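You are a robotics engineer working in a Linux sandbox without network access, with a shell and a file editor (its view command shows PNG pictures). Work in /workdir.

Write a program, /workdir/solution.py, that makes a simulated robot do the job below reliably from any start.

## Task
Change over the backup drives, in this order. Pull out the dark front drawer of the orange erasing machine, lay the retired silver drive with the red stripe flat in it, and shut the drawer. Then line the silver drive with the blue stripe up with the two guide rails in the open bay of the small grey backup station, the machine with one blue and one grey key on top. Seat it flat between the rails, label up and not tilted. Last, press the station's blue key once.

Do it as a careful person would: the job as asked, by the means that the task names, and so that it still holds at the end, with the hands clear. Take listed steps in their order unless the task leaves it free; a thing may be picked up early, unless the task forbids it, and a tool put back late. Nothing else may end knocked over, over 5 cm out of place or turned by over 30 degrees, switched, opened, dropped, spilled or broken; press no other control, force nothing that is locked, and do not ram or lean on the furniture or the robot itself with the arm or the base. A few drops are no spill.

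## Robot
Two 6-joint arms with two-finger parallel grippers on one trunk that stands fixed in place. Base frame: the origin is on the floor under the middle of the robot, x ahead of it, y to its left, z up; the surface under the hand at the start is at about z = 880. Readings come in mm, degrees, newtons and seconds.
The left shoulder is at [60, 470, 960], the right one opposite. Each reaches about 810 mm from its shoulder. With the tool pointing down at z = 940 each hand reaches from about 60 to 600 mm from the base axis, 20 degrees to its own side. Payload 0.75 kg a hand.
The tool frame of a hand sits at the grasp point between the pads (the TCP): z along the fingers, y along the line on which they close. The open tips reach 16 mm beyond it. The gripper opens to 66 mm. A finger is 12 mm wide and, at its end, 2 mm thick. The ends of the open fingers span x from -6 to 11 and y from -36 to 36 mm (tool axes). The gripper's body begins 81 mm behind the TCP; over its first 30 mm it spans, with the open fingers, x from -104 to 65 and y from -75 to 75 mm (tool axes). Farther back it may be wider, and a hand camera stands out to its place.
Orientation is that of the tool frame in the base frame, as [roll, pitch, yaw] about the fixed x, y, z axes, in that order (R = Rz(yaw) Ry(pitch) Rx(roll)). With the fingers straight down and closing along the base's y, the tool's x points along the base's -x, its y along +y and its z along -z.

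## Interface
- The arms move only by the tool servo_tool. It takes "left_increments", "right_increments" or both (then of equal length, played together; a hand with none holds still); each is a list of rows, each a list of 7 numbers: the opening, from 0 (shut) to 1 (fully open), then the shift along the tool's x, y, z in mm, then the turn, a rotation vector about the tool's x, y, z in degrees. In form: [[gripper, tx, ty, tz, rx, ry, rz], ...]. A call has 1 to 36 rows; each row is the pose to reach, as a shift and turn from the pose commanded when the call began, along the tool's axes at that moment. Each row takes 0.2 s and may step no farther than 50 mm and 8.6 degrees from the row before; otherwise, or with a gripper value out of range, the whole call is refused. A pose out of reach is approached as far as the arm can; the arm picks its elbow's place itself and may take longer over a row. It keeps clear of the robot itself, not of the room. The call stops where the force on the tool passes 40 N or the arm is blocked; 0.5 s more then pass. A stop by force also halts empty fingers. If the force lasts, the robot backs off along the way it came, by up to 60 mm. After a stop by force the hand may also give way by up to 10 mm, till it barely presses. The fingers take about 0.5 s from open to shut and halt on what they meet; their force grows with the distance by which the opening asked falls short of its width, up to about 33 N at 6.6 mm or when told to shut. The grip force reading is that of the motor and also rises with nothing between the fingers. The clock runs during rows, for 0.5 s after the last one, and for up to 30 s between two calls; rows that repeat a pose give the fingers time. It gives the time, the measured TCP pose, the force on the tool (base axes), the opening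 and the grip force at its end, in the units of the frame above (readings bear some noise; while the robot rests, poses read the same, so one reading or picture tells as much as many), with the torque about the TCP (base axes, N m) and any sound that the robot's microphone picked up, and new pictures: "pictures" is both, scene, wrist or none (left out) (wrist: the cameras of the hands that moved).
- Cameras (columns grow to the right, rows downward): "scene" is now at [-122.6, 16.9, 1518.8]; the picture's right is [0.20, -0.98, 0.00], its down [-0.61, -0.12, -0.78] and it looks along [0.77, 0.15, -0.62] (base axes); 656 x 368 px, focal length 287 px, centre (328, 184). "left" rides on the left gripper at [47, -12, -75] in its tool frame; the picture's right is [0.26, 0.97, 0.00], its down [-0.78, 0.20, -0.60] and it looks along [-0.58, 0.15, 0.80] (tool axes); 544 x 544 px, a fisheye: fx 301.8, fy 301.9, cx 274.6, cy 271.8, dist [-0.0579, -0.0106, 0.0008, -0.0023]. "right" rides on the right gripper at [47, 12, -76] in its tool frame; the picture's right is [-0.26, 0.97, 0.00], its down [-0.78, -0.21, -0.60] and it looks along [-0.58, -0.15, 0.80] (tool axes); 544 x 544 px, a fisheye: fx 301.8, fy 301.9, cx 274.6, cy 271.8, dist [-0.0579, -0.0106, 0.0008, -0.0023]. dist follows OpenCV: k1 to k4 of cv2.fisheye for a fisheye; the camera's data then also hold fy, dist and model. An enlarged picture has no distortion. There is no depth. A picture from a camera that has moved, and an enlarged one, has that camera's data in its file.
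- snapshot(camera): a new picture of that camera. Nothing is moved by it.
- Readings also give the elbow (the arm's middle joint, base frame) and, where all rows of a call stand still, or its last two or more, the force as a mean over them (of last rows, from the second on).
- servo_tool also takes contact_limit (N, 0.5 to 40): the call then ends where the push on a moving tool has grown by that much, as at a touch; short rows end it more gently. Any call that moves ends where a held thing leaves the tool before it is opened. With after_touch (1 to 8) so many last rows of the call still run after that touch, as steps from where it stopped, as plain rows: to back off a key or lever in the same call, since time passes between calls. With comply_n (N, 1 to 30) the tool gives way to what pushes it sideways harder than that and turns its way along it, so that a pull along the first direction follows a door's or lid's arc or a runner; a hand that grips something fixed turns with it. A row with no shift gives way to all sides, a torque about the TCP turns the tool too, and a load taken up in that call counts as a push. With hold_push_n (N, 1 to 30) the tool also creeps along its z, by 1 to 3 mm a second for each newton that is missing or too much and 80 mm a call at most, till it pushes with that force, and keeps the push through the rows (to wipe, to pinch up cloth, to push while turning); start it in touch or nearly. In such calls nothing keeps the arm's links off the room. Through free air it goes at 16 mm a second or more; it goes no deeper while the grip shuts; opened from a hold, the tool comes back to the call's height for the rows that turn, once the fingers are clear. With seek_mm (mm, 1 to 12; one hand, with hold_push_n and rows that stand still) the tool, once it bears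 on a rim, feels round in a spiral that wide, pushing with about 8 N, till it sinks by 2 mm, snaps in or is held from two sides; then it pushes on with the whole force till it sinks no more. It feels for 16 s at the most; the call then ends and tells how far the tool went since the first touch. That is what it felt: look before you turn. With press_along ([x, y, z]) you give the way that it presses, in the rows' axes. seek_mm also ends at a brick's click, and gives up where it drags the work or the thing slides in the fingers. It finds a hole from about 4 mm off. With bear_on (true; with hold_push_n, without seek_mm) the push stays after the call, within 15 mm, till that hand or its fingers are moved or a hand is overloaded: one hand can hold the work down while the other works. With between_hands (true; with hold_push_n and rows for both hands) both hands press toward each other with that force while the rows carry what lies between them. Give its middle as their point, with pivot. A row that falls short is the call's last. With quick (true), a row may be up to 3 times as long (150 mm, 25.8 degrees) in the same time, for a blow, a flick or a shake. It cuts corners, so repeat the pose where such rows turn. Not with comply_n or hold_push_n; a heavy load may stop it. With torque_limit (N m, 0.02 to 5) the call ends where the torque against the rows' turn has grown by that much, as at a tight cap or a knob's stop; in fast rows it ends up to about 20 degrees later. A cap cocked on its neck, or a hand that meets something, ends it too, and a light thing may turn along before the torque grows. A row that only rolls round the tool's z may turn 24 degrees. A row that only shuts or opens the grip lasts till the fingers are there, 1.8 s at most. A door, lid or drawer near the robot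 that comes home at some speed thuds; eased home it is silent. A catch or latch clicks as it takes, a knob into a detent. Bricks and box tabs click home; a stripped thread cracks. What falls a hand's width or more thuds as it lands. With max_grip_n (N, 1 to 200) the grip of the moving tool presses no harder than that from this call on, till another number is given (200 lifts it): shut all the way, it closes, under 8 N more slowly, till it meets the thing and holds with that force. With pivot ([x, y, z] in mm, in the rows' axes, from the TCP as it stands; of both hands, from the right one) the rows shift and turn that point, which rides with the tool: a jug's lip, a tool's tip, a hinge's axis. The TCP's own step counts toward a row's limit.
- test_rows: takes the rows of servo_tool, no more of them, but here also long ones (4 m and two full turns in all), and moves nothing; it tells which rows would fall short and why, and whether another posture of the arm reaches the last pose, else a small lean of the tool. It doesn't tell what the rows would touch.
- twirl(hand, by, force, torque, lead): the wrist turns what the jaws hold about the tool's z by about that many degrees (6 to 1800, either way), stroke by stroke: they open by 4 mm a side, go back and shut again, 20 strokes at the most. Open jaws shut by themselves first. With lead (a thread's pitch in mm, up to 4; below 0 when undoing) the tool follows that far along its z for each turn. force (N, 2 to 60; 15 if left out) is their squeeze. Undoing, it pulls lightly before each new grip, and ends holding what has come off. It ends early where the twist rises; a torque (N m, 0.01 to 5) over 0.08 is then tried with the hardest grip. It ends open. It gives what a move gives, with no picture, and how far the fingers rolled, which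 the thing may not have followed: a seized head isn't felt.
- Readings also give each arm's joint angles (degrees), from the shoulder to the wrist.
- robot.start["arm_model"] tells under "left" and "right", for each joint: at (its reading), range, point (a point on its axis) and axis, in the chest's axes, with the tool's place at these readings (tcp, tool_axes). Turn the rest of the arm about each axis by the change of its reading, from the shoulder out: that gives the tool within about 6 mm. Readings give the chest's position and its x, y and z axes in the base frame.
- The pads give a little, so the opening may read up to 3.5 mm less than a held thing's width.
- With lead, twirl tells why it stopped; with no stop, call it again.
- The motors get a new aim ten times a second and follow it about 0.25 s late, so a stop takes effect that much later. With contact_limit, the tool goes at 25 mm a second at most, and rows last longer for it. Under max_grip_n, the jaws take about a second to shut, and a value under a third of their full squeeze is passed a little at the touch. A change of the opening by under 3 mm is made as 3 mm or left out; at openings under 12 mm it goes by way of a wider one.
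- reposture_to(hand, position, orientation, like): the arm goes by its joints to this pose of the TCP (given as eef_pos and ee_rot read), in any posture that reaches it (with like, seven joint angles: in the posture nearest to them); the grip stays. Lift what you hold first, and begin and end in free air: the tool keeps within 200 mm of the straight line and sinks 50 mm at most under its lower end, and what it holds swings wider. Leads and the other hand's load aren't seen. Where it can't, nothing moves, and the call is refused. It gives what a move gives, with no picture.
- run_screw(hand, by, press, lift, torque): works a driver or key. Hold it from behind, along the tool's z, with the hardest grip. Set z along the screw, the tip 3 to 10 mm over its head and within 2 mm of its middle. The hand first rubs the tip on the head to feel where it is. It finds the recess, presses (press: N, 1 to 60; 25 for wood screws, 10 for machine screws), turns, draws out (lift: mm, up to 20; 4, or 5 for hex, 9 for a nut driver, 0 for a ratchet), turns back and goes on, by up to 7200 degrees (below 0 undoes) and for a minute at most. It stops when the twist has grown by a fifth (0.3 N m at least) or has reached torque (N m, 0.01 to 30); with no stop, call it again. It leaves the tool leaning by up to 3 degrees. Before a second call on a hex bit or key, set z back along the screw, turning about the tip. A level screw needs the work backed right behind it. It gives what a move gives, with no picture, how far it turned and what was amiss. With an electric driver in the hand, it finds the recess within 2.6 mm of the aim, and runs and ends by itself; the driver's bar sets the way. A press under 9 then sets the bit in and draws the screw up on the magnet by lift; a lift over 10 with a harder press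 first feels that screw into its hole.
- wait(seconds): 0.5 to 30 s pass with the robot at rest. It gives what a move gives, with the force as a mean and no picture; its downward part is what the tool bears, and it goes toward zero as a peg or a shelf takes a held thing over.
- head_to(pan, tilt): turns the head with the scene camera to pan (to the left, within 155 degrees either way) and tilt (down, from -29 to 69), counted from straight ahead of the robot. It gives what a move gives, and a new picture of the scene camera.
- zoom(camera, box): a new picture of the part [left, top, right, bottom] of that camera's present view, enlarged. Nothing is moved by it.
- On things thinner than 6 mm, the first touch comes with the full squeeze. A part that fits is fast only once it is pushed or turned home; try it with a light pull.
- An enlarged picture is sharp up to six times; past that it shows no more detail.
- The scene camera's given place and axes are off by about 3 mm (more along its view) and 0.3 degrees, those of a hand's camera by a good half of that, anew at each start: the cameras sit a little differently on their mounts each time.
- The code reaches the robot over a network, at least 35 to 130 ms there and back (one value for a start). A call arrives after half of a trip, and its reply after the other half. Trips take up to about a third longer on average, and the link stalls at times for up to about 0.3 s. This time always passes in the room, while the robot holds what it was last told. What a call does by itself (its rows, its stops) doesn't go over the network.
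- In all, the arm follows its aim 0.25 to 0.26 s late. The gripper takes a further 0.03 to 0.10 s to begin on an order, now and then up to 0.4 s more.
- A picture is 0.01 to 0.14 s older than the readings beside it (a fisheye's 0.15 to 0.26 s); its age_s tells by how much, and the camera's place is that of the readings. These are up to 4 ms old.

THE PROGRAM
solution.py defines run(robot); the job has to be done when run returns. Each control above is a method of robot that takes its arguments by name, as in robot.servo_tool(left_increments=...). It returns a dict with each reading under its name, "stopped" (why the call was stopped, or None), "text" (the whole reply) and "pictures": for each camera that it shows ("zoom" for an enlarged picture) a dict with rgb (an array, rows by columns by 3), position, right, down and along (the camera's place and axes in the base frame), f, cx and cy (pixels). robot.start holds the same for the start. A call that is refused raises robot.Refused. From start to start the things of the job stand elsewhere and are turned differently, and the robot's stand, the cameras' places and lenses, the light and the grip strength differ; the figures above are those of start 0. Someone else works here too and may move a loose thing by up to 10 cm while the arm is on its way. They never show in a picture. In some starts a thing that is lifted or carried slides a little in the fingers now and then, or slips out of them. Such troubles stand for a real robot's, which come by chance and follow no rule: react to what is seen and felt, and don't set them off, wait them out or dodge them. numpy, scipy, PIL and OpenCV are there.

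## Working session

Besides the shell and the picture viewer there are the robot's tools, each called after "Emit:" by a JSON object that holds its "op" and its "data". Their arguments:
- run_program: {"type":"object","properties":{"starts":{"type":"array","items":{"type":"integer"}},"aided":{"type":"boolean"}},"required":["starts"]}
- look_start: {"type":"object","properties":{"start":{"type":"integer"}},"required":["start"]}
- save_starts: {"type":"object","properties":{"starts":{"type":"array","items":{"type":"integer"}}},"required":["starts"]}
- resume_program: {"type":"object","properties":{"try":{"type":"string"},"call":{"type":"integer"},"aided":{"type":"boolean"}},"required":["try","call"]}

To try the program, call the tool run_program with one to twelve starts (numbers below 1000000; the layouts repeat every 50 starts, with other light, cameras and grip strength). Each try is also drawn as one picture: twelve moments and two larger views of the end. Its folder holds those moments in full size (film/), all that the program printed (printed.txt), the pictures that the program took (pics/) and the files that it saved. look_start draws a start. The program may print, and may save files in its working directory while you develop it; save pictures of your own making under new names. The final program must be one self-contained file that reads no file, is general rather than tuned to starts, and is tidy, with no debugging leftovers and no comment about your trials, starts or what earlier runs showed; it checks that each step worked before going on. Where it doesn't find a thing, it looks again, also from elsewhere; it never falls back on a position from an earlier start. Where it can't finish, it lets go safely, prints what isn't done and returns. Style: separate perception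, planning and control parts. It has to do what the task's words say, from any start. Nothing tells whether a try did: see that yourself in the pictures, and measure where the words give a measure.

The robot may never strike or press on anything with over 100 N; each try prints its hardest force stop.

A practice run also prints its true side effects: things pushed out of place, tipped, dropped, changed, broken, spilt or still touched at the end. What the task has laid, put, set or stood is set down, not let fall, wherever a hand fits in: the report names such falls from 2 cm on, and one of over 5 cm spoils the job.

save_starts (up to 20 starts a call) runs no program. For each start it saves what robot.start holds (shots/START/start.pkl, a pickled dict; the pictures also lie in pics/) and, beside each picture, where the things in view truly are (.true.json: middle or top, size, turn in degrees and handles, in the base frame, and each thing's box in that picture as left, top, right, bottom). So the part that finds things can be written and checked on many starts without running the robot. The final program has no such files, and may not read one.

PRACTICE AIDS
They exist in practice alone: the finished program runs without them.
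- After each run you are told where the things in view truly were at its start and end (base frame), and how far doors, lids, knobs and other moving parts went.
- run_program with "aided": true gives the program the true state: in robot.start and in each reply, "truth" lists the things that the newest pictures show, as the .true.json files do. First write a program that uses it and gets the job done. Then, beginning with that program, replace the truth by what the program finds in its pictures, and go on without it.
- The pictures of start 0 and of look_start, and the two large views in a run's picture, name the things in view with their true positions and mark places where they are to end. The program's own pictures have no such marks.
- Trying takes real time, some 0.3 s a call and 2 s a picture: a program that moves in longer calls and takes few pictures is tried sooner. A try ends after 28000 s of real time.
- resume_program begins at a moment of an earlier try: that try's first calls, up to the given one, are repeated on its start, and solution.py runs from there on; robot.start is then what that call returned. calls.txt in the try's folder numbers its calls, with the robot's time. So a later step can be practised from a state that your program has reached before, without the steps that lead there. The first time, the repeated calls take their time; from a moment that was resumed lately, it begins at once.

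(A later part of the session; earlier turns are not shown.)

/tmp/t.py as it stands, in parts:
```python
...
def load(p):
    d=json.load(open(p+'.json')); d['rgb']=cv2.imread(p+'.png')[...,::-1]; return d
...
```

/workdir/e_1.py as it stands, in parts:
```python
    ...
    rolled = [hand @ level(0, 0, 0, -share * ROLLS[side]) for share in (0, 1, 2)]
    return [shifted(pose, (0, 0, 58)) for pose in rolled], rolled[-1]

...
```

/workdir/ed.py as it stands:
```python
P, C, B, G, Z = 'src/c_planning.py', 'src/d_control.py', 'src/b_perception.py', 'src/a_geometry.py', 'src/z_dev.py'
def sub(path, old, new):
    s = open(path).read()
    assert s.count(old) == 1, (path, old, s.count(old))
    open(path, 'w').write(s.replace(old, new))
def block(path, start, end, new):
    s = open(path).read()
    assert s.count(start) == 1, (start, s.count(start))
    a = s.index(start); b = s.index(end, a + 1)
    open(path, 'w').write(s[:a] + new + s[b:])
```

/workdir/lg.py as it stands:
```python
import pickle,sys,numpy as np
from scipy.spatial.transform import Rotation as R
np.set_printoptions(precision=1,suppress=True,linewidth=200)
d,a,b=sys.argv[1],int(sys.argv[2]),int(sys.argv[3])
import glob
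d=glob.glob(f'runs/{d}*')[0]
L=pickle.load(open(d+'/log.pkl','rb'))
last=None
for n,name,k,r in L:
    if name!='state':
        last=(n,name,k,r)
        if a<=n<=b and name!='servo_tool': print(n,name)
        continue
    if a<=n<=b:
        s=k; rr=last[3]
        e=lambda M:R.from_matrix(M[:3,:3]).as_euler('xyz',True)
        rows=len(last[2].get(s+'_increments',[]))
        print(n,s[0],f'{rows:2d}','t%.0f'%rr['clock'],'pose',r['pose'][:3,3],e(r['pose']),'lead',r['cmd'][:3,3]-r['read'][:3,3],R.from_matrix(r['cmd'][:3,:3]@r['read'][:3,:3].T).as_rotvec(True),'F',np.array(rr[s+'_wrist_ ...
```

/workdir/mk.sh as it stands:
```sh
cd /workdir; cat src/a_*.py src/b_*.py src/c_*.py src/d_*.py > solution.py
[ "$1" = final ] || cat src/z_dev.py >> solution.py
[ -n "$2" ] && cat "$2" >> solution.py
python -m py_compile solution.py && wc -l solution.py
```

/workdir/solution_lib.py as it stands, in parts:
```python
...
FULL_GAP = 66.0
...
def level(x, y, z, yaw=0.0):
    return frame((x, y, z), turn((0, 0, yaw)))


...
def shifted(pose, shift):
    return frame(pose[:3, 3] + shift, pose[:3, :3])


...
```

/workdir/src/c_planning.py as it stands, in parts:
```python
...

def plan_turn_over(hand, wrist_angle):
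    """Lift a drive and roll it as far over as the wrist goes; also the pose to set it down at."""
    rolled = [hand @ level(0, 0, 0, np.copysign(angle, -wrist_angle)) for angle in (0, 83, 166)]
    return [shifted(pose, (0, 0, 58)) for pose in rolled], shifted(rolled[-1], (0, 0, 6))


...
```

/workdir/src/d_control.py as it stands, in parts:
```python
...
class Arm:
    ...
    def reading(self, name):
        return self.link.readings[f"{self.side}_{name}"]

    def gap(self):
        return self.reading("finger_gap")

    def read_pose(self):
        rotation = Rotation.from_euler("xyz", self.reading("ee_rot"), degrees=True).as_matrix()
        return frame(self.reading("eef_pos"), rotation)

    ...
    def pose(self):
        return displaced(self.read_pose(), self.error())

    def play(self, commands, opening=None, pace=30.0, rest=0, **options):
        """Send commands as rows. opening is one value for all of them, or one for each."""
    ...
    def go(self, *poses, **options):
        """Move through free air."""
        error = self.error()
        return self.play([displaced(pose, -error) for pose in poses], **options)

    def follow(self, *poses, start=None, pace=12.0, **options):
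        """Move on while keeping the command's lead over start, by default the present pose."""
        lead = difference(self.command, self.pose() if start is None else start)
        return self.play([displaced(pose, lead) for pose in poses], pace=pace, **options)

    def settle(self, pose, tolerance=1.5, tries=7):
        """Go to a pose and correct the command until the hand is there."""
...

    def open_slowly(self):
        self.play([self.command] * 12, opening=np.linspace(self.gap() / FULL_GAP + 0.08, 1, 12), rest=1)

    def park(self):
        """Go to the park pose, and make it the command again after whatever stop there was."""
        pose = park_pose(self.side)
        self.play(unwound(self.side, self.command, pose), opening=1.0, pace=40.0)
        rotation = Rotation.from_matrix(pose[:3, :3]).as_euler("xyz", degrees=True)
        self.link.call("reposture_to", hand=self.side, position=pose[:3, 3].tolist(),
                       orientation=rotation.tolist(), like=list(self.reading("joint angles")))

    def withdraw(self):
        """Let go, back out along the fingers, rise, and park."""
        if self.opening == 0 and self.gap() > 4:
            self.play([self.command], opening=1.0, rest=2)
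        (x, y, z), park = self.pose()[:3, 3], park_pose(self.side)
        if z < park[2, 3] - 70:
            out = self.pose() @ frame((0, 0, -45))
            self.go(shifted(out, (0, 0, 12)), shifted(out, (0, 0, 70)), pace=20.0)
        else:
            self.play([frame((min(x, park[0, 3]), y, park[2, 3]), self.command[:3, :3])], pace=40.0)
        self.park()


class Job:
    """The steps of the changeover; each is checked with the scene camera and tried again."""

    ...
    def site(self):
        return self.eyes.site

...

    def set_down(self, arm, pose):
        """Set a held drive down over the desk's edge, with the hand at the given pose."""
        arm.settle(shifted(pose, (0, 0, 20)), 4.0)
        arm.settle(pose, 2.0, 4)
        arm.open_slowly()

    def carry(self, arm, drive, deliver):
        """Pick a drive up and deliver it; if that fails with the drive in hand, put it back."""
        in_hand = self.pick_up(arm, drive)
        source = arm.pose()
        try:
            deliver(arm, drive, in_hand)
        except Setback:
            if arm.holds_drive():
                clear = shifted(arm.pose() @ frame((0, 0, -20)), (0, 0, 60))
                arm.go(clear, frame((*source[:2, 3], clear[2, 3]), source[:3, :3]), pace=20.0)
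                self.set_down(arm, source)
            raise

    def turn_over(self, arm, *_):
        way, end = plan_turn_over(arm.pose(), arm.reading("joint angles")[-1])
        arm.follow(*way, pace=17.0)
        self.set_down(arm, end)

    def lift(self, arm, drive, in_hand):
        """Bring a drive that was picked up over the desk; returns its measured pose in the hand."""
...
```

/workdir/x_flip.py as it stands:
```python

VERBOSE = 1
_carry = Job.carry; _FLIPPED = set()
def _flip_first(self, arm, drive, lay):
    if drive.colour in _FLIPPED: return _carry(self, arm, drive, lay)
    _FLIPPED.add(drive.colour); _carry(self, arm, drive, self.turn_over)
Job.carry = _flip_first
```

View /workdir/runs/022_start104/film.png

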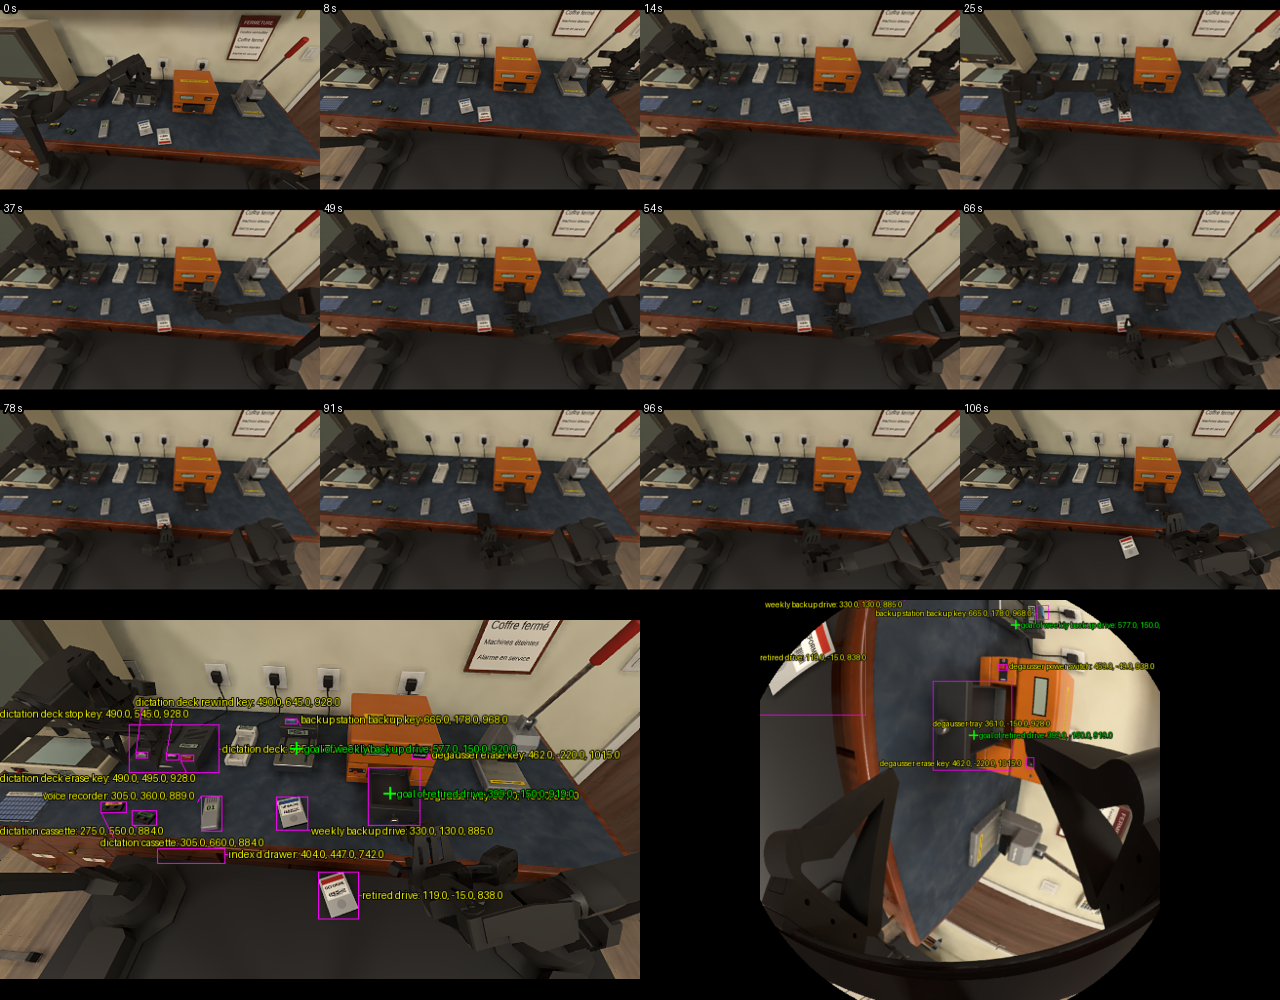

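```bash
cd /workdir && cat > e_4.py <<'EOF'
from ed import *
sub(P, "for pose in rolled], shifted(rolled[-1], (0, 0, 6))", "for pose in rolled], rolled[-1]")
block(C, "    def set_down(", "    def carry(", '''    def set_down(self, arm, source):
        """Set a held drive down at the desk's edge, so that the lower finger opens in front of it."""
        outward = -self.site.desk[:3, 0]
        spot = shifted(source, 3 * outward + (0, 0, 5))
        arm.settle(shifted(spot, (0, 0, 20)), 2.0)
        arm.follow(spot, pace=4.0)
        arm.let_go(outward)

''')
sub(C, '''    def open_slowly(self):
        self.play([self.command] * 12, opening=np.linspace(self.gap() / FULL_GAP + 0.08, 1, 12), rest=1)
''', '''    def let_go(self, outward):
        """Open slowly and draw the fingers away."""
        self.play([self.command] * 12, opening=np.linspace(self.gap() / FULL_GAP + 0.08, 1, 12), rest=1)
        self.follow(shifted(self.pose(), 45 * outward))
''')
sub(C, '''        arm.open_slowly()
        arm.follow(shifted(arm.pose(), -45 * station[:3, 0]))
''', '''        arm.let_go(-station[:3, 0])
''')
sub(C, '''"""Let go, back out along the fingers, rise, and park."""''', '''"""Let go, back out along the fingers, rise, unwind the wrist, and park."""''')
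sub(C, '''self.command[:3, :3])], pace=40.0)
        self.park()
''', '''self.command[:3, :3])], pace=40.0)
        twist = self.reading("joint angles")[-1]
        if abs(twist) > 110:
            self.play([self.command @ level(0, 0, 0, -0.9 * twist)])
        self.park()
''')
EOF
python e_4.py && sh mk.sh dev x_flip.py; python - <<'EOF'
import pickle,glob,numpy as np
m=[]
for d in glob.glob('runs/017*')+glob.glob('runs/020_start117'):
  L=pickle.load(open(f'{d}/log.pkl','rb'))
  a=np.array([[r['left_joint angles'][-1],r['right_joint angles'][-1]] for n,name,k,r in L if name=='servo_tool'])
  print(d,a.min(0),a.max(0))
EOF
```

```text
1376 solution.py
runs/017_start60 [-20.5 -41.7] [ 63.9 139.5]
runs/017_start69 [-112.2  -41.8] [ 76.4 136.7]
runs/017_start61 [-37.5 -37.1] [ 64.  132.6]
runs/017_start64 [-125.6  -37.5] [175.5 128. ]
runs/017_start2 [-31.9 -42.4] [ 56.1 133.4]
runs/017_start59 [-123.4  -42. ] [ 88.1 136.2]
runs/017_start55 [-20.1 -93.5] [175.5 136.8]
runs/017_start56 [-102.3  -42.2] [ 79.7 137.4]
runs/017_start8 [ 12.9 -42.2] [175.6  13.9]
runs/017_start67 [-98.8 -26.2] [106.6 126.8]
runs/017_start54 [-37.7 -42.2] [129.4 134.3]
runs/017_start62 [-38.  -37.2] [ 64.4 137.7]
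runs/020_start117 [-99.2 -78.8] [107.5 126.8]
```

Emit:
{"op": "run_program", "data": {"starts": [104,67], "aided": true}}

```text
start 104: the program ran to its end; ended at 698 s after 466 calls; force stops 0; side effects: drive week is still touched; weekly backup drive was let fall 4 cm into its place; picture: runs/023_start104/film.png
truly, at the start (base frame, mm): degausser tray middle [506.0, -150.0, 928.0], slid to 0.0 (shut 0.0, open 145.0); retired drive middle [283.0, 19.0, 885.0], turned 101.0 degrees; weekly backup drive middle [330.0, 130.0, 885.0], turned -68.0 degrees; backup station bay top [577.0, 150.0, 920.0], turned -90.0 degrees; backup station backup key middle [665.0, 178.0, 968.0], slid to -0.0 (shut 0.0, open 2.0); drive crusher lever middle [506.0, -520.0, 1241.0], turned to -0.0 degrees (shut 0.0, open 52.0); degausser power switch middle [459.0, -49.0, 938.0], slid to 0.0 (shut 0.0, open 12.0); voice recorder middle [305.0, 360.0, 889.0], turned -76.0 degrees; drive crusher ram middle [540.0, -520.0, 972.0], slid to 0.0 (shut 0.0, open 30.0); degausser erase key middle [462.0, -220.0, 1015.0], slid to -0.0 (shut 0.0, open 2.0); microfiche drawer middle [392.0, 71.0, 740.0], slid to 0.0 (shut 0.0, open 343.0); backup station middle [595.0, 150.0, 922.0], turned -90.0 degrees; backup station verify key middle [665.0, 122.0, 968.0], slid to -0.0 (shut 0.0, open 2.0)
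truly, at the end (base frame, mm): degausser tray middle [506.0, -150.0, 928.0], slid to -0.0 (shut 0.0, open 145.0); retired drive middle [570.0, -144.0, 924.0], turned 90.0 degrees; weekly backup drive middle [106.0, 132.0, 838.0], turned 103.0 degrees; backup station bay top [577.0, 150.0, 920.0], turned -90.0 degrees; backup station backup key middle [665.0, 178.0, 968.0], slid to -0.0 (shut 0.0, open 2.0); voice recorder middle [305.0, 360.0, 889.0], turned -76.0 degrees; dictation cassette middle [275.0, 550.0, 884.0], turned -102.0 degrees; drive crusher lever middle [506.0, -520.0, 1241.0], turned to -0.0 degrees (shut 0.0, open 52.0); degausser erase key middle [462.0, -220.0, 1015.0], slid to -0.0 (shut 0.0, open 2.0); dictation deck erase key middle [490.0, 495.0, 928.0], slid to -0.0 (shut 0.0, open 2.0); dictation deck stop key middle [490.0, 545.0, 928.0], slid to -0.0 (shut 0.0, open 2.0); drive crusher ram middle [540.0, -520.0, 972.0], slid to 0.0 (shut 0.0, open 30.0); dictation cassette middle [305.0, 660.0, 884.0], turned -81.0 degrees; dictation deck middle [565.0, 570.0, 909.0], turned -90.0 degrees; index d drawer middle [404.0, 447.0, 742.0], slid to 0.0 (shut 0.0, open 343.0); dictation deck cassette lid middle [582.0, 620.0, 936.0], turned to -0.0 degrees (shut 0.0, open 95.0)
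truly, parts that move: degausser tray slides from 0 (shut) to 145 (open) mm: 0 at the start, 0 to 145 on the way, -0 at the end; backup station backup key slides from 0 (shut) to 2 (open) mm: -0 at the start, -0 to -0 on the way, -0 at the end; drive crusher lever turns from 0 (shut) to 52 (open) degrees: -0 at the start, -0 to -0 on the way, -0 at the end; degausser power switch slides from 0 (shut) to 12 (open) mm: 0 at the start, 0 to 0 on the way, 0 at the end; drive crusher ram slides from 0 (shut) to 30 (open) mm: 0 at the start, 0 to 0 on the way, 0 at the end; degausser erase key slides from 0 (shut) to 2 (open) mm: -0 at the start, -0 to -0 on the way, -0 at the end; microfiche drawer slides from 0 (shut) to 343 (open) mm: 0 at the start, 0 to 0 on the way, 0 at the end; backup station verify key slides from 0 (shut) to 2 (open) mm: -0 at the start, -0 to -0 on the way, -0 at the end
Setback: the left arm fell short: out of reach
Setback: the blue drive is not in sight
Setback: the blue drive is not in sight
Setback: the blue drive is not in sight
Setback: the blue drive is not in sight
Setback: the blue drive is not in sight
Setback: the blue drive is not in sight
Not done: seat the blue drive in the bay; press the blue key.

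start 67: the program ran to its end; ended at 550 s after 415 calls; force stops 0; side effects: drive old is still touched; picture: runs/023_start67/film.png
truly, at the start (base frame, mm): degausser tray middle [506.0, -50.0, 928.0], slid to 0.0 (shut 0.0, open 145.0); retired drive middle [294.0, 135.0, 885.0], turned -119.0 degrees; weekly backup drive middle [333.0, 265.0, 885.0], turned -38.0 degrees; backup station bay top [577.0, 250.0, 920.0], turned -90.0 degrees; backup station backup key middle [665.0, 278.0, 968.0], slid to -0.0 (shut 0.0, open 2.0); drive crusher lever middle [506.0, -420.0, 1241.0], turned to -0.0 degrees (shut 0.0, open 52.0); voice recorder middle [305.0, 460.0, 889.0], turned -76.0 degrees; drive crusher ram middle [540.0, -420.0, 972.0], slid to 0.0 (shut 0.0, open 30.0); degausser power switch middle [459.0, 51.0, 938.0], slid to 0.0 (shut 0.0, open 12.0); backup station middle [595.0, 250.0, 922.0], turned -90.0 degrees; backup station verify key middle [665.0, 222.0, 968.0], slid to -0.0 (shut 0.0, open 2.0); microfiche drawer middle [392.0, 170.0, 740.0], slid to 0.0 (shut 0.0, open 343.0); degausser erase key middle [462.0, -120.0, 1015.0], slid to -0.0 (shut 0.0, open 2.0); dictation deck erase key middle [490.0, 595.0, 928.0], slid to -0.0 (shut 0.0, open 2.0); recorder charger middle [601.0, 450.0, 900.0], turned -90.0 degrees; dictation cassette middle [275.0, 650.0, 884.0], turned -102.0 degrees
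truly, at the end (base frame, mm): degausser tray middle [506.0, -50.0, 928.0], slid to -0.0 (shut 0.0, open 145.0); retired drive middle [145.0, 79.0, 838.0], turned 91.0 degrees; degausser tray inside top [544.0, -50.0, 919.0], turned -90.0 degrees; weekly backup drive middle [333.0, 265.0, 885.0], turned -38.0 degrees; backup station bay top [577.0, 250.0, 920.0], turned -90.0 degrees; backup station backup key middle [665.0, 278.0, 968.0], slid to -0.0 (shut 0.0, open 2.0); voice recorder middle [305.0, 460.0, 889.0], turned -76.0 degrees; drive crusher lever middle [506.0, -420.0, 1241.0], turned to -0.0 degrees (shut 0.0, open 52.0); drive crusher ram middle [540.0, -420.0, 972.0], slid to 0.0 (shut 0.0, open 30.0); dictation cassette middle [275.0, 650.0, 884.0], turned -102.0 degrees; dictation deck stop key middle [490.0, 645.0, 928.0], slid to -0.0 (shut 0.0, open 2.0); degausser erase key middle [462.0, -120.0, 1015.0], slid to -0.0 (shut 0.0, open 2.0); dictation deck play key middle [490.0, 695.0, 928.0], slid to -0.0 (shut 0.0, open 2.0); dictation cassette middle [305.0, 760.0, 884.0], turned -81.0 degrees; index d drawer middle [404.0, 547.0, 742.0], slid to 0.0 (shut 0.0, open 343.0); recorder charger middle [601.0, 450.0, 900.0], turned -90.0 degrees
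truly, parts that move: degausser tray slides from 0 (shut) to 145 (open) mm: 0 at the start, 0 to 145 on the way, -0 at the end; backup station backup key slides from 0 (shut) to 2 (open) mm: -0 at the start, -0 to -0 on the way, -0 at the end; drive crusher lever turns from 0 (shut) to 52 (open) degrees: -0 at the start, -0 to -0 on the way, -0 at the end; drive crusher ram slides from 0 (shut) to 30 (open) mm: 0 at the start, 0 to 0 on the way, 0 at the end; degausser power switch slides from 0 (shut) to 12 (open) mm: 0 at the start, 0 to 0 on the way, 0 at the end; backup station verify key slides from 0 (shut) to 2 (open) mm: -0 at the start, -0 to -0 on the way, -0 at the end; microfiche drawer slides from 0 (shut) to 343 (open) mm: 0 at the start, 0 to 0 on the way, 0 at the end; degausser erase key slides from 0 (shut) to 2 (open) mm: -0 at the start, -0 to -0 on the way, -0 at the end
Setback: the red drive is not in sight, so the drawer was moved in case it hides it
Setback: the red drive is not in sight, so the drawer was moved in case it hides it
Setback: the red drive is not in sight, so the drawer was moved in case it hides it
Setback: the red drive is not in sight, so the drawer was moved in case it hides it
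Setback: the red drive is not in sight, so the drawer was moved in case it hides it
Setback: the red drive is not in sight, so the drawer was moved in case it hides it
Setback: the red drive is not in sight, so the drawer was moved in case it hides it
Not done: lay the red drive in the eraser's drawer; shut the drawer; seat the blue drive in the bay; press the blue key.
```

```bash
cd /workdir && for d in 023_start104 023_start67; do echo $d; grep -e '== ' -e SETB -e 'drive .*yaw' -e picked -e 'out of reach' -e touch runs/$d/dev.txt | cut -c1-190 | head -48; done; grep -m1 'UNDER None' runs/023_start67/dev.txt runs/023_start104/dev.txt
```

```text
023_start104
[ 13] drive red  [283.3  19.6 889.5] yaw 10.8 tilt 0.0 q 0.92 0.92 true [283.0, 19.0, 885.0] 11 0 inset 81.7
[ 13] touch ('left', 'drag', array([298.2,  19.9, 906. ]), array([-61.7,  -2.5,   0. ]), 0)
[ 26] drive red  [226.5  19.3 889.5] yaw 12.0 tilt 0.0 q 0.87 0.87 true [226.0, 19.0, 885.0] 12 0 inset 24.9
[ 26] == pull_drawer
[ 47] drive red  [226.5  19.3 889.5] yaw 12.0 tilt 0.0 q 0.87 0.87 true [226.0, 19.0, 885.0] 12 0 inset 24.9
[ 54] picked 9.3
[ 54] == turn_over
[ 55] == set_down
[ 95] drive red UNDER [229.2  25.4 889.5] yaw 11.4 tilt 0.0 q 0.72 0.72 true [228.0, 25.0, 885.0] -169 180 inset 27.5
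[106] picked 10.0
[106] == turn_over
[107] == set_down
[120] drive red  [230.6  31.7 889.5] yaw 7.6 tilt 0.0 q 0.87 0.87 true [230.0, 31.0, 885.0] 7 0 inset 29.0
[120] == push_drawer
[137] drive red  [230.6  31.7 889.5] yaw 7.6 tilt 0.0 q 0.87 0.87 true [230.0, 31.0, 885.0] 7 0 inset 29.0
[137] touch ('left', 'drag', array([245.5,  32. , 906. ]), array([ -6.7, -17.7,  -0. ]), 0)
[150] drive red  [228.8  17.3 889.5] yaw 7.7 tilt 0.0 q 0.85 0.85 true [228.0, 17.0, 885.0] 8 0 inset 27.1
[150] == pull_drawer
[173] drive red  [228.7  17.3 889.5] yaw 7.7 tilt 0.0 q 0.85 0.85 true [228.0, 17.0, 885.0] 8 0 inset 27.1
[183] picked 8.8
[183] == lay_in_tray
[207] drive red  [ 424.4 -142.2  929.5] yaw 0.1 tilt 0.0 q 0.82 0.82 true [425.0, -144.0, 924.0] 0 0 [-41.4   6.1  49.5] yaw 0.0 tilt 0.0
[208] == push_drawer
[224] drive blue  [329.7 130.3 889.5] yaw -158.2 tilt 0.0 q 1.00 1.00 true [330.0, 130.0, 885.0] -158 0 inset 128.2
[224] touch ('left', 'swing', array([322. , 166.1, 902.7]), array([-24.1, -37.1,  -0. ]), 87)
[236] drive blue  [332.7 132.1 889.5] yaw -78.4 tilt 0.0 q 0.98 0.98 true [333.0, 132.0, 885.0] -78 0 inset 131.3
[236] touch ('left', 'swing', array([296.1, 130.9, 902.7]), array([ 31.9, -30.3,   0. ]), 87)
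[248] drive blue  [330.9 133.3 889.5] yaw -2.1 tilt 0.0 q 0.90 0.90 true [331.0, 133.0, 885.0] -2 0 inset 129.4
[248] touch ('left', 'drag', array([345.7, 133.6, 906. ]), array([-109.5,    2. ,   -0. ]), 0)
[260] drive blue  [225.7 137.7 889.5] yaw -1.4 tilt 0.0 q 0.87 0.87 true [225.0, 138.0, 885.0] -1 0 inset 24.2
[271] picked 8.8
[271] == turn_over
[272]    | left hand out of reach, approached as far as the arm can: row 25 (row 25: joint 6 at its end (1 is at the shoulder); short by 2.0 mm and 8.0 degrees)
[272] SETBACK the left arm fell short: out of reach
[273] == set_down
023_start67
[ 13] drive red  [292.4 136.1 889.5] yaw 150.9 tilt 0.0 q 1.00 1.00 true [294.0, 135.0, 885.0] 151 0 inset 92.3
[ 13] touch ('left', 'swing', array([315.4, 164.6, 902.7]), array([-18.1,   2.9,   0. ]), 37)
[ 26] drive red  [290.4 135.1 889.5] yaw 175.5 tilt 0.0 q 1.00 1.00 true [292.0, 134.0, 885.0] 175 0 inset 90.3
[ 26] touch ('left', 'drag', array([305.2, 135.3, 906. ]), array([-69.4, -69.5,  -0. ]), 0)
[ 39] drive red  [225.6  70.4 889.5] yaw 175.0 tilt 0.0 q 1.00 1.00 true [227.0, 69.0, 885.0] 175 0 inset 25.7
[ 39] == pull_drawer
[ 60] drive red  [225.6  70.4 889.5] yaw 175.0 tilt 0.0 q 1.00 1.00 true [227.0, 69.0, 885.0] 175 0 inset 25.6
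[ 70] picked 9.0
[ 70] == turn_over
[ 71] == set_down
[112] == push_drawer
[160] == pull_drawer
[209] == push_drawer
[257] == pull_drawer
[304] == push_drawer
[350] == pull_drawer
[398] == push_drawer
runs/023_start67/dev.txt:[112] drive red UNDER None q 0.76 0.76 true [145.0, 79.0, 838.0] 1 180 None
runs/023_start104/dev.txt:[316] drive blue UNDER None q 0.64 0.64 true [106.0, 132.0, 838.0] 13 0 None
```

```bash
cd /workdir && python lg.py 023_start67 66 84 | cut -c1-200; echo; python lg.py 023_start104 53 65 | cut -c1-200; echo;  python lg.py 023_start104 269 287 | cut -c1-200; python - <<'EOF'
import pickle
L=pickle.load(open('runs/023_start104/log.pkl','rb'))
for n,name,k,r in L:
    if name=='servo_tool' and 269<n<275: print(n, r['left_joint angles'])
L=pickle.load(open('runs/023_start67/log.pkl','rb'))
for n,name,k,r in L:
    if name=='servo_tool' and 68<n<85: print(n, r.get('heard'), [(t['centre'],t['tilt']) for t in r.get('truth',[]) if t['name']=='retired drive'])
EOF
```

```text
66 r  2 t98 pose [168.9  75.  897. ] [-104.9   -0.7  -95. ] lead [ 1.1  3.3 27.8] [ 3.  -0.2  0.3] F [-5.1 29.  -7.7] gap 65.9
67 r  1 t99 pose [169.2  75.7 904.1] [-104.9   -0.1  -94.7] lead [ 0.1  3.  27.8] [ 3.1 -0.1 -0. ] F [-3.5 27.8 -7.8] gap 65.9
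68 r  2 t100 pose [184.   74.5 903.8] [-104.9   -0.   -94.9] lead [ 2.2  2.5 28. ] [ 3.1 -0.  -0.1] F [-4.5 27.8 -7. ] gap 65.9
69 r  1 t101 pose [186.6  73.9 903.9] [-105.    -0.2  -95.1] lead [ 1.6  2.5 28.2] [ 3.4 -0.1 -0.1] F [-0.1 -3.5 -6.7] gap 65.9
70 r 13 t106 pose [186.6  74.  904.4] [-105.     0.2  -95.2] lead [ 1.6  2.4 27.7] [ 3. -0.  0.] F [-2.1 16.8 -0.8] gap 9.0
71 r 30 t112 pose [187.1  75.4 960.5] [105.5 -13.8  80.8] lead [ 1.2  0.5 30. ] [ 2.9 -0.1  0.1] F [ 0.2 -3.  -6.9] gap 9.0
72 r  3 t113 pose [186.2  73.  945.3] [105.6 -15.3  80.9] lead [-1.4  1.9 14. ] [ 1.2 -0.   0.4] F [-1.5 13.2 -0.6] gap 9.0
73 r  2 t114 pose [183.3  72.7 934.2] [105.9 -14.1  81.1] lead [-1.1  3.2  9.1] [ 0.8 -0.3  0.3] F [  3.  -22.4   2.6] gap 9.0
74 r  1 t115 pose [183.   74.1 928.1] [105.7 -13.4  81.2] lead [-0.5  3.1 10.3] [ 1.  -0.6  0.2] F [  2.7 -25.2   2.4] gap 9.0
75 r  5 t117 pose [182.6  75.1 913.8] [105.1 -13.5  81. ] lead [0.5 2.  5.7] [ 1.3 -0.2  0.3] F [  1.1 -11.5   4.5] gap 9.0
76 r 13 t121 pose [182.6  75.1 913.8] [105.1 -13.5  81. ] lead [0.5 2.  5.7] [ 1.3 -0.2  0.3] F [ 2.  -6.5 -0.7] gap 65.9
77 r  4 t122 pose [140.1  75.1 910.4] [104.8 -13.7  81.6] lead [-2.2  1.9  9. ] [ 1.2  0.1 -0.2] F [  7.3 -25.8   3.3] gap 65.9
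78 r  6 t124 pose [ 97.7  78.  960.2] [103.9 -10.5  81.2] lead [-1.  -0.5 31.7] [3.4 0.3 0.2] F [ 0.2 -2.6 -8.1] gap 65.9
79 r 20 t129 pose [ 97.4  77.7 966.9] [-105.6  -28.1  -88.6] lead [-0.7 -0.2 25. ] [3.2 0.3 0.1] F [-6.3 22.5 -3.6] gap 65.9
80 r 20 t133 pose [ 263.  -426.9 1121. ] [-178.4    0.5  179.9] lead [ 1.9 -0.4  4.1] [ 0.1 -0.4 -0.3] F [ -7.5  -1.4 -10.4] gap 65.9
81 reposture_to
82 zoom
83 zoom
84 zoom

53 r  2 t80 pose [187.8  11.2 903.2] [-105.1   -0.1  -77.9] lead [2.2 3.8 6. ] [ 1.2 -0.2  0.2] F [ -1.6 -15.7   6.1] gap 65.8
54 r 13 t84 pose [189.9  13.5 900.5] [-104.9   -0.2  -77.6] lead [0.2 1.5 8.8] [ 1.2  0.1 -0.1] F [  2.  -11.7   2.9] gap 9.3
55 r 30 t90 pose [189.4  12.6 941.9] [106.3 -12.   98.2] lead [ 0.3  2.2 24.3] [ 2.6 -0.3  0.2] F [ 0.   7.2 -7.3] gap 8.8
56 r  2 t91 pose [187.4  15.7 944.9] [105.4 -15.5  98.6] lead [0.1 0.1 4.9] [ 0.5 -0.8  0.4] F [-0.4  3.5  3.5] gap 8.8
57 r  2 t92 pose [186.9  12.9 925.9] [105.  -13.5  99. ] lead [0.1 0.7 5. ] [ 0.3 -0.7  0.1] F [-0.1  4.5  4.2] gap 8.8
58 r  6 t94 pose [186.8  13.4 910.8] [104.3 -12.6  99.6] lead [0.2 0.9 0. ] [ 0.8  0.4 -0.4] F [-0.1 -7.2  7.4] gap 8.8
59 r 13 t98 pose [186.8  11.7 904.4] [104.9 -12.6  98.9] lead [0.1 2.7 6.5] [ 0.9 -0.2  0.1] F [ 0.5 -8.8  1.9] gap 65.5
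60 r  4 t99 pose [143.7  12.2 904.5] [105.1 -12.7  98.9] lead [-1.8  2.8  6.2] [ 0.8 -0.4  0.1] F [  5.8 -15.3   4.8] gap 65.5
61 r  6 t101 pose [102.1   1.6 960.5] [105.4  -9.5  98.8] lead [-1.5  2.1 24.3] [2.9 0.8 0.1] F [ 1.6 -2.  -7.8] gap 65.5
62 r 18 t105 pose [100.9   1.9 965.2] [-111.7  -44.6  -62.8] lead [-0.3  1.8 19.5] [ 3.   0.7 -0.1] F [-1.   2.2 -6.9] gap 65.5
63 r 27 t111 pose [ 252.2 -427.4 1119.7] [178.7  -2.7 178.7] lead [-0.3  0.3  4.1] [ 0.1 -0.6 -0.5] F [ -7.8  -1.5 -10.3] gap 65.5
64 reposture_to
65 zoom

269 l  1 t426 pose [188.1 139.3 900. ] [104.9  -0.8  88.5] lead [ 0.  -1.  10.7] [-1.6  0.  -0.1] F [ -3.9 -13.8  -9.3] gap 66.0
270 l  1 t426 pose [188.2 138.8 902.9] [104.9  -0.3  88.5] lead [-0.8 -1.3 11.8] [-2.   0.1  0. ] F [ -1.7 -11.5  -9.7] gap 66.0
271 l 13 t430 pose [188.2 139.1 904.3] [104.8  -0.1  88.6] lead [-0.8 -1.5 10.5] [-1.8  0.2 -0.1] F [-0.2 -9.8 -3.6] gap 8.8
273 l 22 t440 pose [ 187.3  139.3 1031.6] [104.6   1.   89.7] lead [ 1.1  1.6 -0.9] [ 1.  -0.2 -0.5] F [-3.1 -8.6 -4.6] gap 8.7
274 l  9 t443 pose [186.4 134.  937.7] [105.7   1.3  87.8] lead [ -0.6   4.4 -11.7] [ 2.5 -0.5 -0.6] F [-1.4  0.4  3.5] gap 8.7
275 l  1 t444 pose [185.2 136.4 927.8] [104.8  -0.3  88.1] lead [ -0.7   6.8 -10.6] [ 2.4 -0.4 -0.2] F [ 2.5 -0.1  2.6] gap 8.7
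276 l  1 t444 pose [185.1 139.  925.8] [105.   -0.4  88.6] lead [-0.4  6.8 -7.2] [ 2.1 -0.6 -0.2] F [-0.6 -6.7 -0.8] gap 8.7
277 l  1 t445 pose [185.3 140.3 925.7] [104.9  -0.5  88.8] lead [-0.4  5.5 -3.6] [ 1.8 -0.8 -0.3] F [-1.4 -9.8 -5.7] gap 8.7
278 l  1 t446 pose [185.5 141.2 927. ] [104.5  -0.9  88.9] lead [-0.7  3.3 -1.3] [ 1.  -0.5 -0.6] F [ 1.  -6.8 -8.7] gap 8.7
279 l  1 t447 pose [184.6 140.9 928.3] [104.5  -0.7  88.8] lead [-0.1  1.5 -0.2] [ 0.5 -0.3 -0.8] F [  0.9  -1.2 -10.9] gap 8.7
280 l  1 t448 pose [184.8 140.1 930.1] [104.6  -0.4  88.6] lead [ 0.3  0.5 -1. ] [ 0.2 -0.1 -0.8] F [ 0.  -2.9 -9.8] gap 8.7
281 l  6 t450 pose [184.8 135.1 919.7] [105.2   1.9  87.9] lead [  0.5   4.3 -11.6] [ 2.3 -0.4 -0.2] F [-1.4  1.7  4.3] gap 8.7
282 l 13 t453 pose [185.5 134.9 918.6] [105.2   1.9  87.9] lead [ -0.2   4.5 -10.5] [ 2.3 -0.4 -0.2] F [-0.7  1.4  3. ] gap 65.8
283 l  4 t455 pose [142.6 137.7 916.6] [105.    1.7  87.7] lead [-2.6  2.2 -8.6] [ 1.9 -0.2 -0. ] F [ 5.3 11.4  4.4] gap 65.8
284 l  6 t456 pose [101.9 143.3 999.3] [104.3   2.6  88.7] lead [-2.6 -1.2  0.8] [ 0.3  0.2 -0.3] F [ 1.3  3.2 -9.4] gap 65.7
285 l 17 t460 pose [ 263.6  436.  1120.6] [179.1  -0.7 178.6] lead [ 1.2 -4.7  3.1] [ 2.8 -0.5 -0. ] F [ -8.6   0.2 -12.1] gap 65.7
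286 reposture_to
287 zoom
270 [100.8, 23.0, 0.0, 125.1, -69.9, 81.8, 59.8]
271 [100.8, 22.8, 0.0, 125.1, -69.9, 81.9, 59.8]
272 [101.0, 13.3, 0.0, 123.9, -68.3, 85.7, 175.1]
273 [100.9, 4.8, 0.0, 119.5, -68.1, 89.9, 38.7]
274 [101.0, 16.9, 0.0, 124.4, -69.5, 82.5, 54.8]
69 None [([227.0, 69.0, 885.0], 0)]
70 None [([232.0, 69.0, 896.0], 13)]
71 None [([231.0, 70.0, 950.0], 160)]
72 None [([231.0, 67.0, 935.0], 159)]
73 None [([228.0, 67.0, 924.0], 159)]
74 None [([228.0, 68.0, 918.0], 160)]
75 None [([228.0, 69.0, 904.0], 161)]
76 None [([224.0, 73.0, 888.0], 177)]
77 None [([187.0, 77.0, 886.0], 179)]
78 None [([145.0, 79.0, 838.0], 180)]
79 None [([145.0, 79.0, 838.0], 180)]
80 None [([145.0, 79.0, 838.0], 180)]
```

```bash
cd /workdir && python - <<'EOF'
import pickle,glob
s=pickle.load(open(glob.glob('shots/*/start.pkl')[0],'rb'))
for k in ('left','right'): m=s['arm_model'][k]; print(m['axis'][-1], m['tool_axes'])
EOF
cat > e_5.py <<'EOF'
from ed import *
block(C, "    def set_down(", "    def carry(", '''    def set_down(self, arm, source):
        """Set a held drive down over the desk's edge and take the lower finger from under it."""
        outward = -self.site.desk[:3, 0]
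        spot = shifted(source, 3 * outward)
        arm.settle(shifted(spot, (0, 0, 25)), 2.0)
        arm.follow(shifted(spot, (0, 0, 3)), pace=4.0)
        arm.open_slowly()
        arm.settle(shifted(spot, (0, 0, -4)), 3.0, 4)
        arm.follow(shifted(arm.pose(), 45 * outward))

''')
block(C, "    def let_go(", "    def park(", '''    def open_slowly(self):
        self.play([self.command] * 12, opening=np.linspace(self.gap() / FULL_GAP + 0.08, 1, 12), rest=1)

''')
sub(C, '''        arm.let_go(-station[:3, 0])
''', '''        arm.open_slowly()
        arm.follow(shifted(arm.pose(), -45 * station[:3, 0]))
''')
sub(C, '''        twist = self.reading("joint angles")[-1]
        if abs(twist) > 110:
            self.play([self.command @ level(0, 0, 0, -0.9 * twist)])
''', '''        if abs(self.twist()) > 100:
            self.play([self.command @ level(0, 0, 0, -0.9 * self.twist())])
''')
sub(C, '''    def read_pose(self):''', '''    def twist(self):
        """How far the wrist's last joint is turned about the tool's z."""
        return self.reading("joint angles")[-1] * np.dot(self.model["axis"][-1], self.model["tool_axes"][2])

    def read_pose(self):''')
sub(C, 'arm.pose(), arm.reading("joint angles")[-1])', 'arm.pose(), arm.twist())')
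sub(P, "def plan_turn_over(hand, wrist_angle):", "def plan_turn_over(hand, twist):")
sub(P, "-wrist_angle))", "-twist))")
EOF
python e_5.py && sh mk.sh dev x_flip.py; python - <<'EOF'
import pickle,glob,numpy as np
# wrist angle at the start of each withdraw in ordinary runs
for d in sorted(glob.glob('runs/017*'))[:5]+glob.glob('runs/020_start117'):
  L=[x for x in pickle.load(open(f'{d}/log.pkl','rb')) if x[1]!='state']
  out=[]
  for i,(n,name,k,r) in enumerate(L):
    if name=='reposture_to':
        h=k['hand']; out.append((h[0],round(L[i-2][3][h+'_joint angles'][-1])))
  print(d,out)
EOF
```

```text
[0.008, -0.012, 0.9999] [[-1.0, 0.0017, 0.0073], [0.0018, 0.9999, 0.012], [-0.0073, 0.012, -0.9999]]
[-0.0242, 0.0173, -0.9996] [[-0.9997, 0.0002, 0.0234], [0.0006, 0.9999, 0.0172], [-0.0234, 0.0173, -0.9996]]
1380 solution.py
runs/017_start2 [('l', 56), ('r', -42), ('l', -25), ('l', 5), ('r', 118), ('r', -37), ('r', 85), ('l', -32), ('l', 4), ('l', 30), ('l', -4), ('l', -1)]
runs/017_start54 [('l', 62), ('r', -42), ('l', 5), ('r', 119), ('r', -32), ('r', 96), ('r', 90), ('l', 55), ('l', 129), ('l', 10), ('l', 34), ('l', 2), ('l', 0), ('l', 14), ('l', 3)]
runs/017_start55 [('l', 56), ('r', 56), ('l', -17), ('r', -42), ('r', 5), ('r', 122), ('r', -29), ('r', 93), ('l', 60), ('l', 175), ('l', 175), ('l', 175), ('l', 175), ('l', 175), ('l', 175), ('l', 175), ('l', 174), ('l', 175), ('l', 175), ('l', 175), ('l', 174), ('l', 175), ('l', 175), ('l', 175), ('l', 175), ('l', 175), ('l', 175), ('l', 175), ('l', 175), ('l', 175)]
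runs/017_start56 [('l', 60), ('r', -42), ('l', -15), ('r', 8), ('r', 122), ('r', -29), ('r', 95), ('l', -45), ('l', 9), ('l', 33), ('l', 0), ('l', -1)]
runs/017_start59 [('l', 62), ('r', -42), ('l', -18), ('l', 7), ('r', 121), ('r', -30), ('r', 97), ('r', 91), ('l', -123), ('l', -29), ('l', 10), ('l', 31), ('l', 2), ('l', -1), ('l', 2)]
runs/020_start117 [('l', 51), ('r', 0), ('l', -58), ('l', -2), ('r', 115), ('r', 6), ('r', 88), ('l', -10), ('r', -41), ('l', -8), ('r', 116), ('r', -28), ('r', 88), ('l', 49), ('l', 108), ('l', 0), ('l', 20), ('l', 6), ('l', -13), ('l', -9), ('l', 20), ('l', -7), ('l', 7), ('l', -14), ('l', -9), ('l', 29), ('l', -10), ('l', -9)]
```

```bash
cd /workdir && cat > e_6.py <<'EOF'
from ed import *
sub(C, "if abs(self.twist()) > 100:", "if abs(self.twist()) > 160:")
sub(C, "-0.9 * self.twist())])", "-0.6 * self.twist())])")
sub(C, '''"""Let go, back out along the fingers, rise, unwind the wrist, and park."""''', '''"""Let go, back out along the fingers, rise, take the wrist off its stop, and park."""''')
sub(C, '''        self.set_down(arm, end)
''', '''        self.set_down(arm, end)
        arm.go(*(shifted(pose, -55 * self.site.desk[:3, 0]) for pose in reversed(way)))
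''')
EOF
python e_6.py && sh mk.sh dev x_flip.py
```

```text
1381 solution.py
```

Emit:
{"op": "run_program", "data": {"starts": [104,67], "aided": true}}

```text
start 104: the program ran to its end; ended at 185 s after 124 calls; force stops 0; side effects: none; picture: runs/024_start104/film.png
truly, at the start (base frame, mm): degausser tray middle [506.0, -150.0, 928.0], slid to 0.0 (shut 0.0, open 145.0); retired drive middle [283.0, 19.0, 885.0], turned 101.0 degrees; weekly backup drive middle [330.0, 130.0, 885.0], turned -68.0 degrees; backup station bay top [577.0, 150.0, 920.0], turned -90.0 degrees; backup station backup key middle [665.0, 178.0, 968.0], slid to -0.0 (shut 0.0, open 2.0); drive crusher lever middle [506.0, -520.0, 1241.0], turned to -0.0 degrees (shut 0.0, open 52.0); degausser power switch middle [459.0, -49.0, 938.0], slid to 0.0 (shut 0.0, open 12.0); voice recorder middle [305.0, 360.0, 889.0], turned -76.0 degrees; drive crusher ram middle [540.0, -520.0, 972.0], slid to 0.0 (shut 0.0, open 30.0); degausser erase key middle [462.0, -220.0, 1015.0], slid to -0.0 (shut 0.0, open 2.0); microfiche drawer middle [392.0, 71.0, 740.0], slid to 0.0 (shut 0.0, open 343.0); backup station middle [595.0, 150.0, 922.0], turned -90.0 degrees; backup station verify key middle [665.0, 122.0, 968.0], slid to -0.0 (shut 0.0, open 2.0)
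truly, at the end (base frame, mm): degausser tray middle [361.0, -150.0, 928.0], slid to 145.0 (shut 0.0, open 145.0); retired drive middle [231.0, 31.0, 885.0], turned 98.0 degrees; degausser tray inside top [399.0, -150.0, 919.0], turned -90.0 degrees; weekly backup drive middle [330.0, 130.0, 885.0], turned -68.0 degrees; backup station bay top [577.0, 150.0, 920.0], turned -90.0 degrees; backup station backup key middle [665.0, 178.0, 968.0], slid to -0.0 (shut 0.0, open 2.0); voice recorder middle [305.0, 360.0, 889.0], turned -76.0 degrees; dictation cassette middle [275.0, 550.0, 884.0], turned -102.0 degrees; dictation deck erase key middle [490.0, 495.0, 928.0], slid to -0.0 (shut 0.0, open 2.0); dictation deck stop key middle [490.0, 545.0, 928.0], slid to -0.0 (shut 0.0, open 2.0); dictation cassette middle [305.0, 660.0, 884.0], turned -81.0 degrees; dictation deck rewind key middle [490.0, 645.0, 928.0], slid to -0.0 (shut 0.0, open 2.0); degausser erase key middle [462.0, -220.0, 1015.0], slid to -0.0 (shut 0.0, open 2.0); degausser power switch middle [459.0, -49.0, 938.0], slid to 0.0 (shut 0.0, open 12.0); dictation deck middle [565.0, 570.0, 909.0], turned -90.0 degrees; index d drawer middle [404.0, 447.0, 742.0], slid to 0.0 (shut 0.0, open 343.0)
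truly, parts that move: degausser tray slides from 0 (shut) to 145 (open) mm: 0 at the start, 0 to 145 on the way, 145 at the end; backup station backup key slides from 0 (shut) to 2 (open) mm: -0 at the start, -0 to -0 on the way, -0 at the end; drive crusher lever turns from 0 (shut) to 52 (open) degrees: -0 at the start, -0 to -0 on the way, -0 at the end; degausser power switch slides from 0 (shut) to 12 (open) mm: 0 at the start, 0 to 0 on the way, 0 at the end; drive crusher ram slides from 0 (shut) to 30 (open) mm: 0 at the start, 0 to 0 on the way, 0 at the end; degausser erase key slides from 0 (shut) to 2 (open) mm: -0 at the start, -0 to -0 on the way, -0 at the end; microfiche drawer slides from 0 (shut) to 343 (open) mm: 0 at the start, 0 to 0 on the way, 0 at the end; backup station verify key slides from 0 (shut) to 2 (open) mm: -0 at the start, -0 to -0 on the way, -0 at the end
Setback: the right arm fell short: out of reach
Setback: the right arm fell short: out of reach
Setback: the right arm fell short: out of reach
Setback: the right arm fell short: out of reach
Setback: the right arm fell short: out of reach
Setback: the right arm fell short: out of reach
Setback: the right arm fell short: out of reach
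Setback: the right arm fell short: out of reach
Setback: the right arm fell short: out of reach
Setback: the right arm fell short: out of reach
Not done: lay the red drive in the eraser's drawer; shut the drawer; seat the blue drive in the bay; press the blue key.

start 67: the program ran to its end; ended at 462 s after 314 calls; force stops 0; side effects: drive week is still touched; drive week doesn't lie flat; picture: runs/024_start67/film.png
truly, at the start (base frame, mm): degausser tray middle [506.0, -50.0, 928.0], slid to 0.0 (shut 0.0, open 145.0); retired drive middle [294.0, 135.0, 885.0], turned -119.0 degrees; weekly backup drive middle [333.0, 265.0, 885.0], turned -38.0 degrees; backup station bay top [577.0, 250.0, 920.0], turned -90.0 degrees; backup station backup key middle [665.0, 278.0, 968.0], slid to -0.0 (shut 0.0, open 2.0); drive crusher lever middle [506.0, -420.0, 1241.0], turned to -0.0 degrees (shut 0.0, open 52.0); voice recorder middle [305.0, 460.0, 889.0], turned -76.0 degrees; drive crusher ram middle [540.0, -420.0, 972.0], slid to 0.0 (shut 0.0, open 30.0); degausser power switch middle [459.0, 51.0, 938.0], slid to 0.0 (shut 0.0, open 12.0); backup station middle [595.0, 250.0, 922.0], turned -90.0 degrees; backup station verify key middle [665.0, 222.0, 968.0], slid to -0.0 (shut 0.0, open 2.0); microfiche drawer middle [392.0, 170.0, 740.0], slid to 0.0 (shut 0.0, open 343.0); degausser erase key middle [462.0, -120.0, 1015.0], slid to -0.0 (shut 0.0, open 2.0); dictation deck erase key middle [490.0, 595.0, 928.0], slid to -0.0 (shut 0.0, open 2.0); recorder charger middle [601.0, 450.0, 900.0], turned -90.0 degrees; dictation cassette middle [275.0, 650.0, 884.0], turned -102.0 degrees
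truly, at the end (base frame, mm): degausser tray middle [506.0, -50.0, 928.0], slid to -0.0 (shut 0.0, open 145.0); weekly backup drive middle [174.0, 257.0, 866.0], turned -90.0 degrees; backup station bay top [577.0, 250.0, 920.0], turned -90.0 degrees; backup station backup key middle [665.0, 278.0, 968.0], slid to -0.0 (shut 0.0, open 2.0); voice recorder middle [305.0, 460.0, 889.0], turned -76.0 degrees; drive crusher lever middle [506.0, -420.0, 1241.0], turned to -0.0 degrees (shut 0.0, open 52.0); drive crusher ram middle [540.0, -420.0, 972.0], slid to 0.0 (shut 0.0, open 30.0); dictation cassette middle [275.0, 650.0, 884.0], turned -102.0 degrees; degausser erase key middle [462.0, -120.0, 1015.0], slid to -0.0 (shut 0.0, open 2.0); dictation deck stop key middle [490.0, 645.0, 928.0], slid to -0.0 (shut 0.0, open 2.0); dictation deck play key middle [490.0, 695.0, 928.0], slid to -0.0 (shut 0.0, open 2.0); dictation cassette middle [305.0, 760.0, 884.0], turned -81.0 degrees; index d drawer middle [404.0, 547.0, 742.0], slid to 0.0 (shut 0.0, open 343.0); recorder charger middle [601.0, 450.0, 900.0], turned -90.0 degrees; backup station middle [595.0, 250.0, 922.0], turned -90.0 degrees
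truly, parts that move: degausser tray slides from 0 (shut) to 145 (open) mm: 0 at the start, 0 to 145 on the way, -0 at the end; backup station backup key slides from 0 (shut) to 2 (open) mm: -0 at the start, -0 to -0 on the way, -0 at the end; drive crusher lever turns from 0 (shut) to 52 (open) degrees: -0 at the start, -0 to -0 on the way, -0 at the end; drive crusher ram slides from 0 (shut) to 30 (open) mm: 0 at the start, 0 to 0 on the way, 0 at the end; degausser power switch slides from 0 (shut) to 12 (open) mm: 0 at the start, 0 to 0 on the way, 0 at the end; backup station verify key slides from 0 (shut) to 2 (open) mm: -0 at the start, -0 to -0 on the way, -0 at the end; microfiche drawer slides from 0 (shut) to 343 (open) mm: 0 at the start, 0 to 0 on the way, 0 at the end; degausser erase key slides from 0 (shut) to 2 (open) mm: -0 at the start, -0 to -0 on the way, -0 at the end
Setback: the left arm fell short: out of reach
Setback: the left arm fell short: out of reach
Setback: the left arm fell short: out of reach
Setback: the left arm fell short: out of reach
Setback: the left arm fell short: out of reach
Setback: the left arm fell short: out of reach
Setback: the left arm fell short: out of reach
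Setback: the left arm fell short: out of reach
Not done: seat the blue drive in the bay; press the blue key.
```

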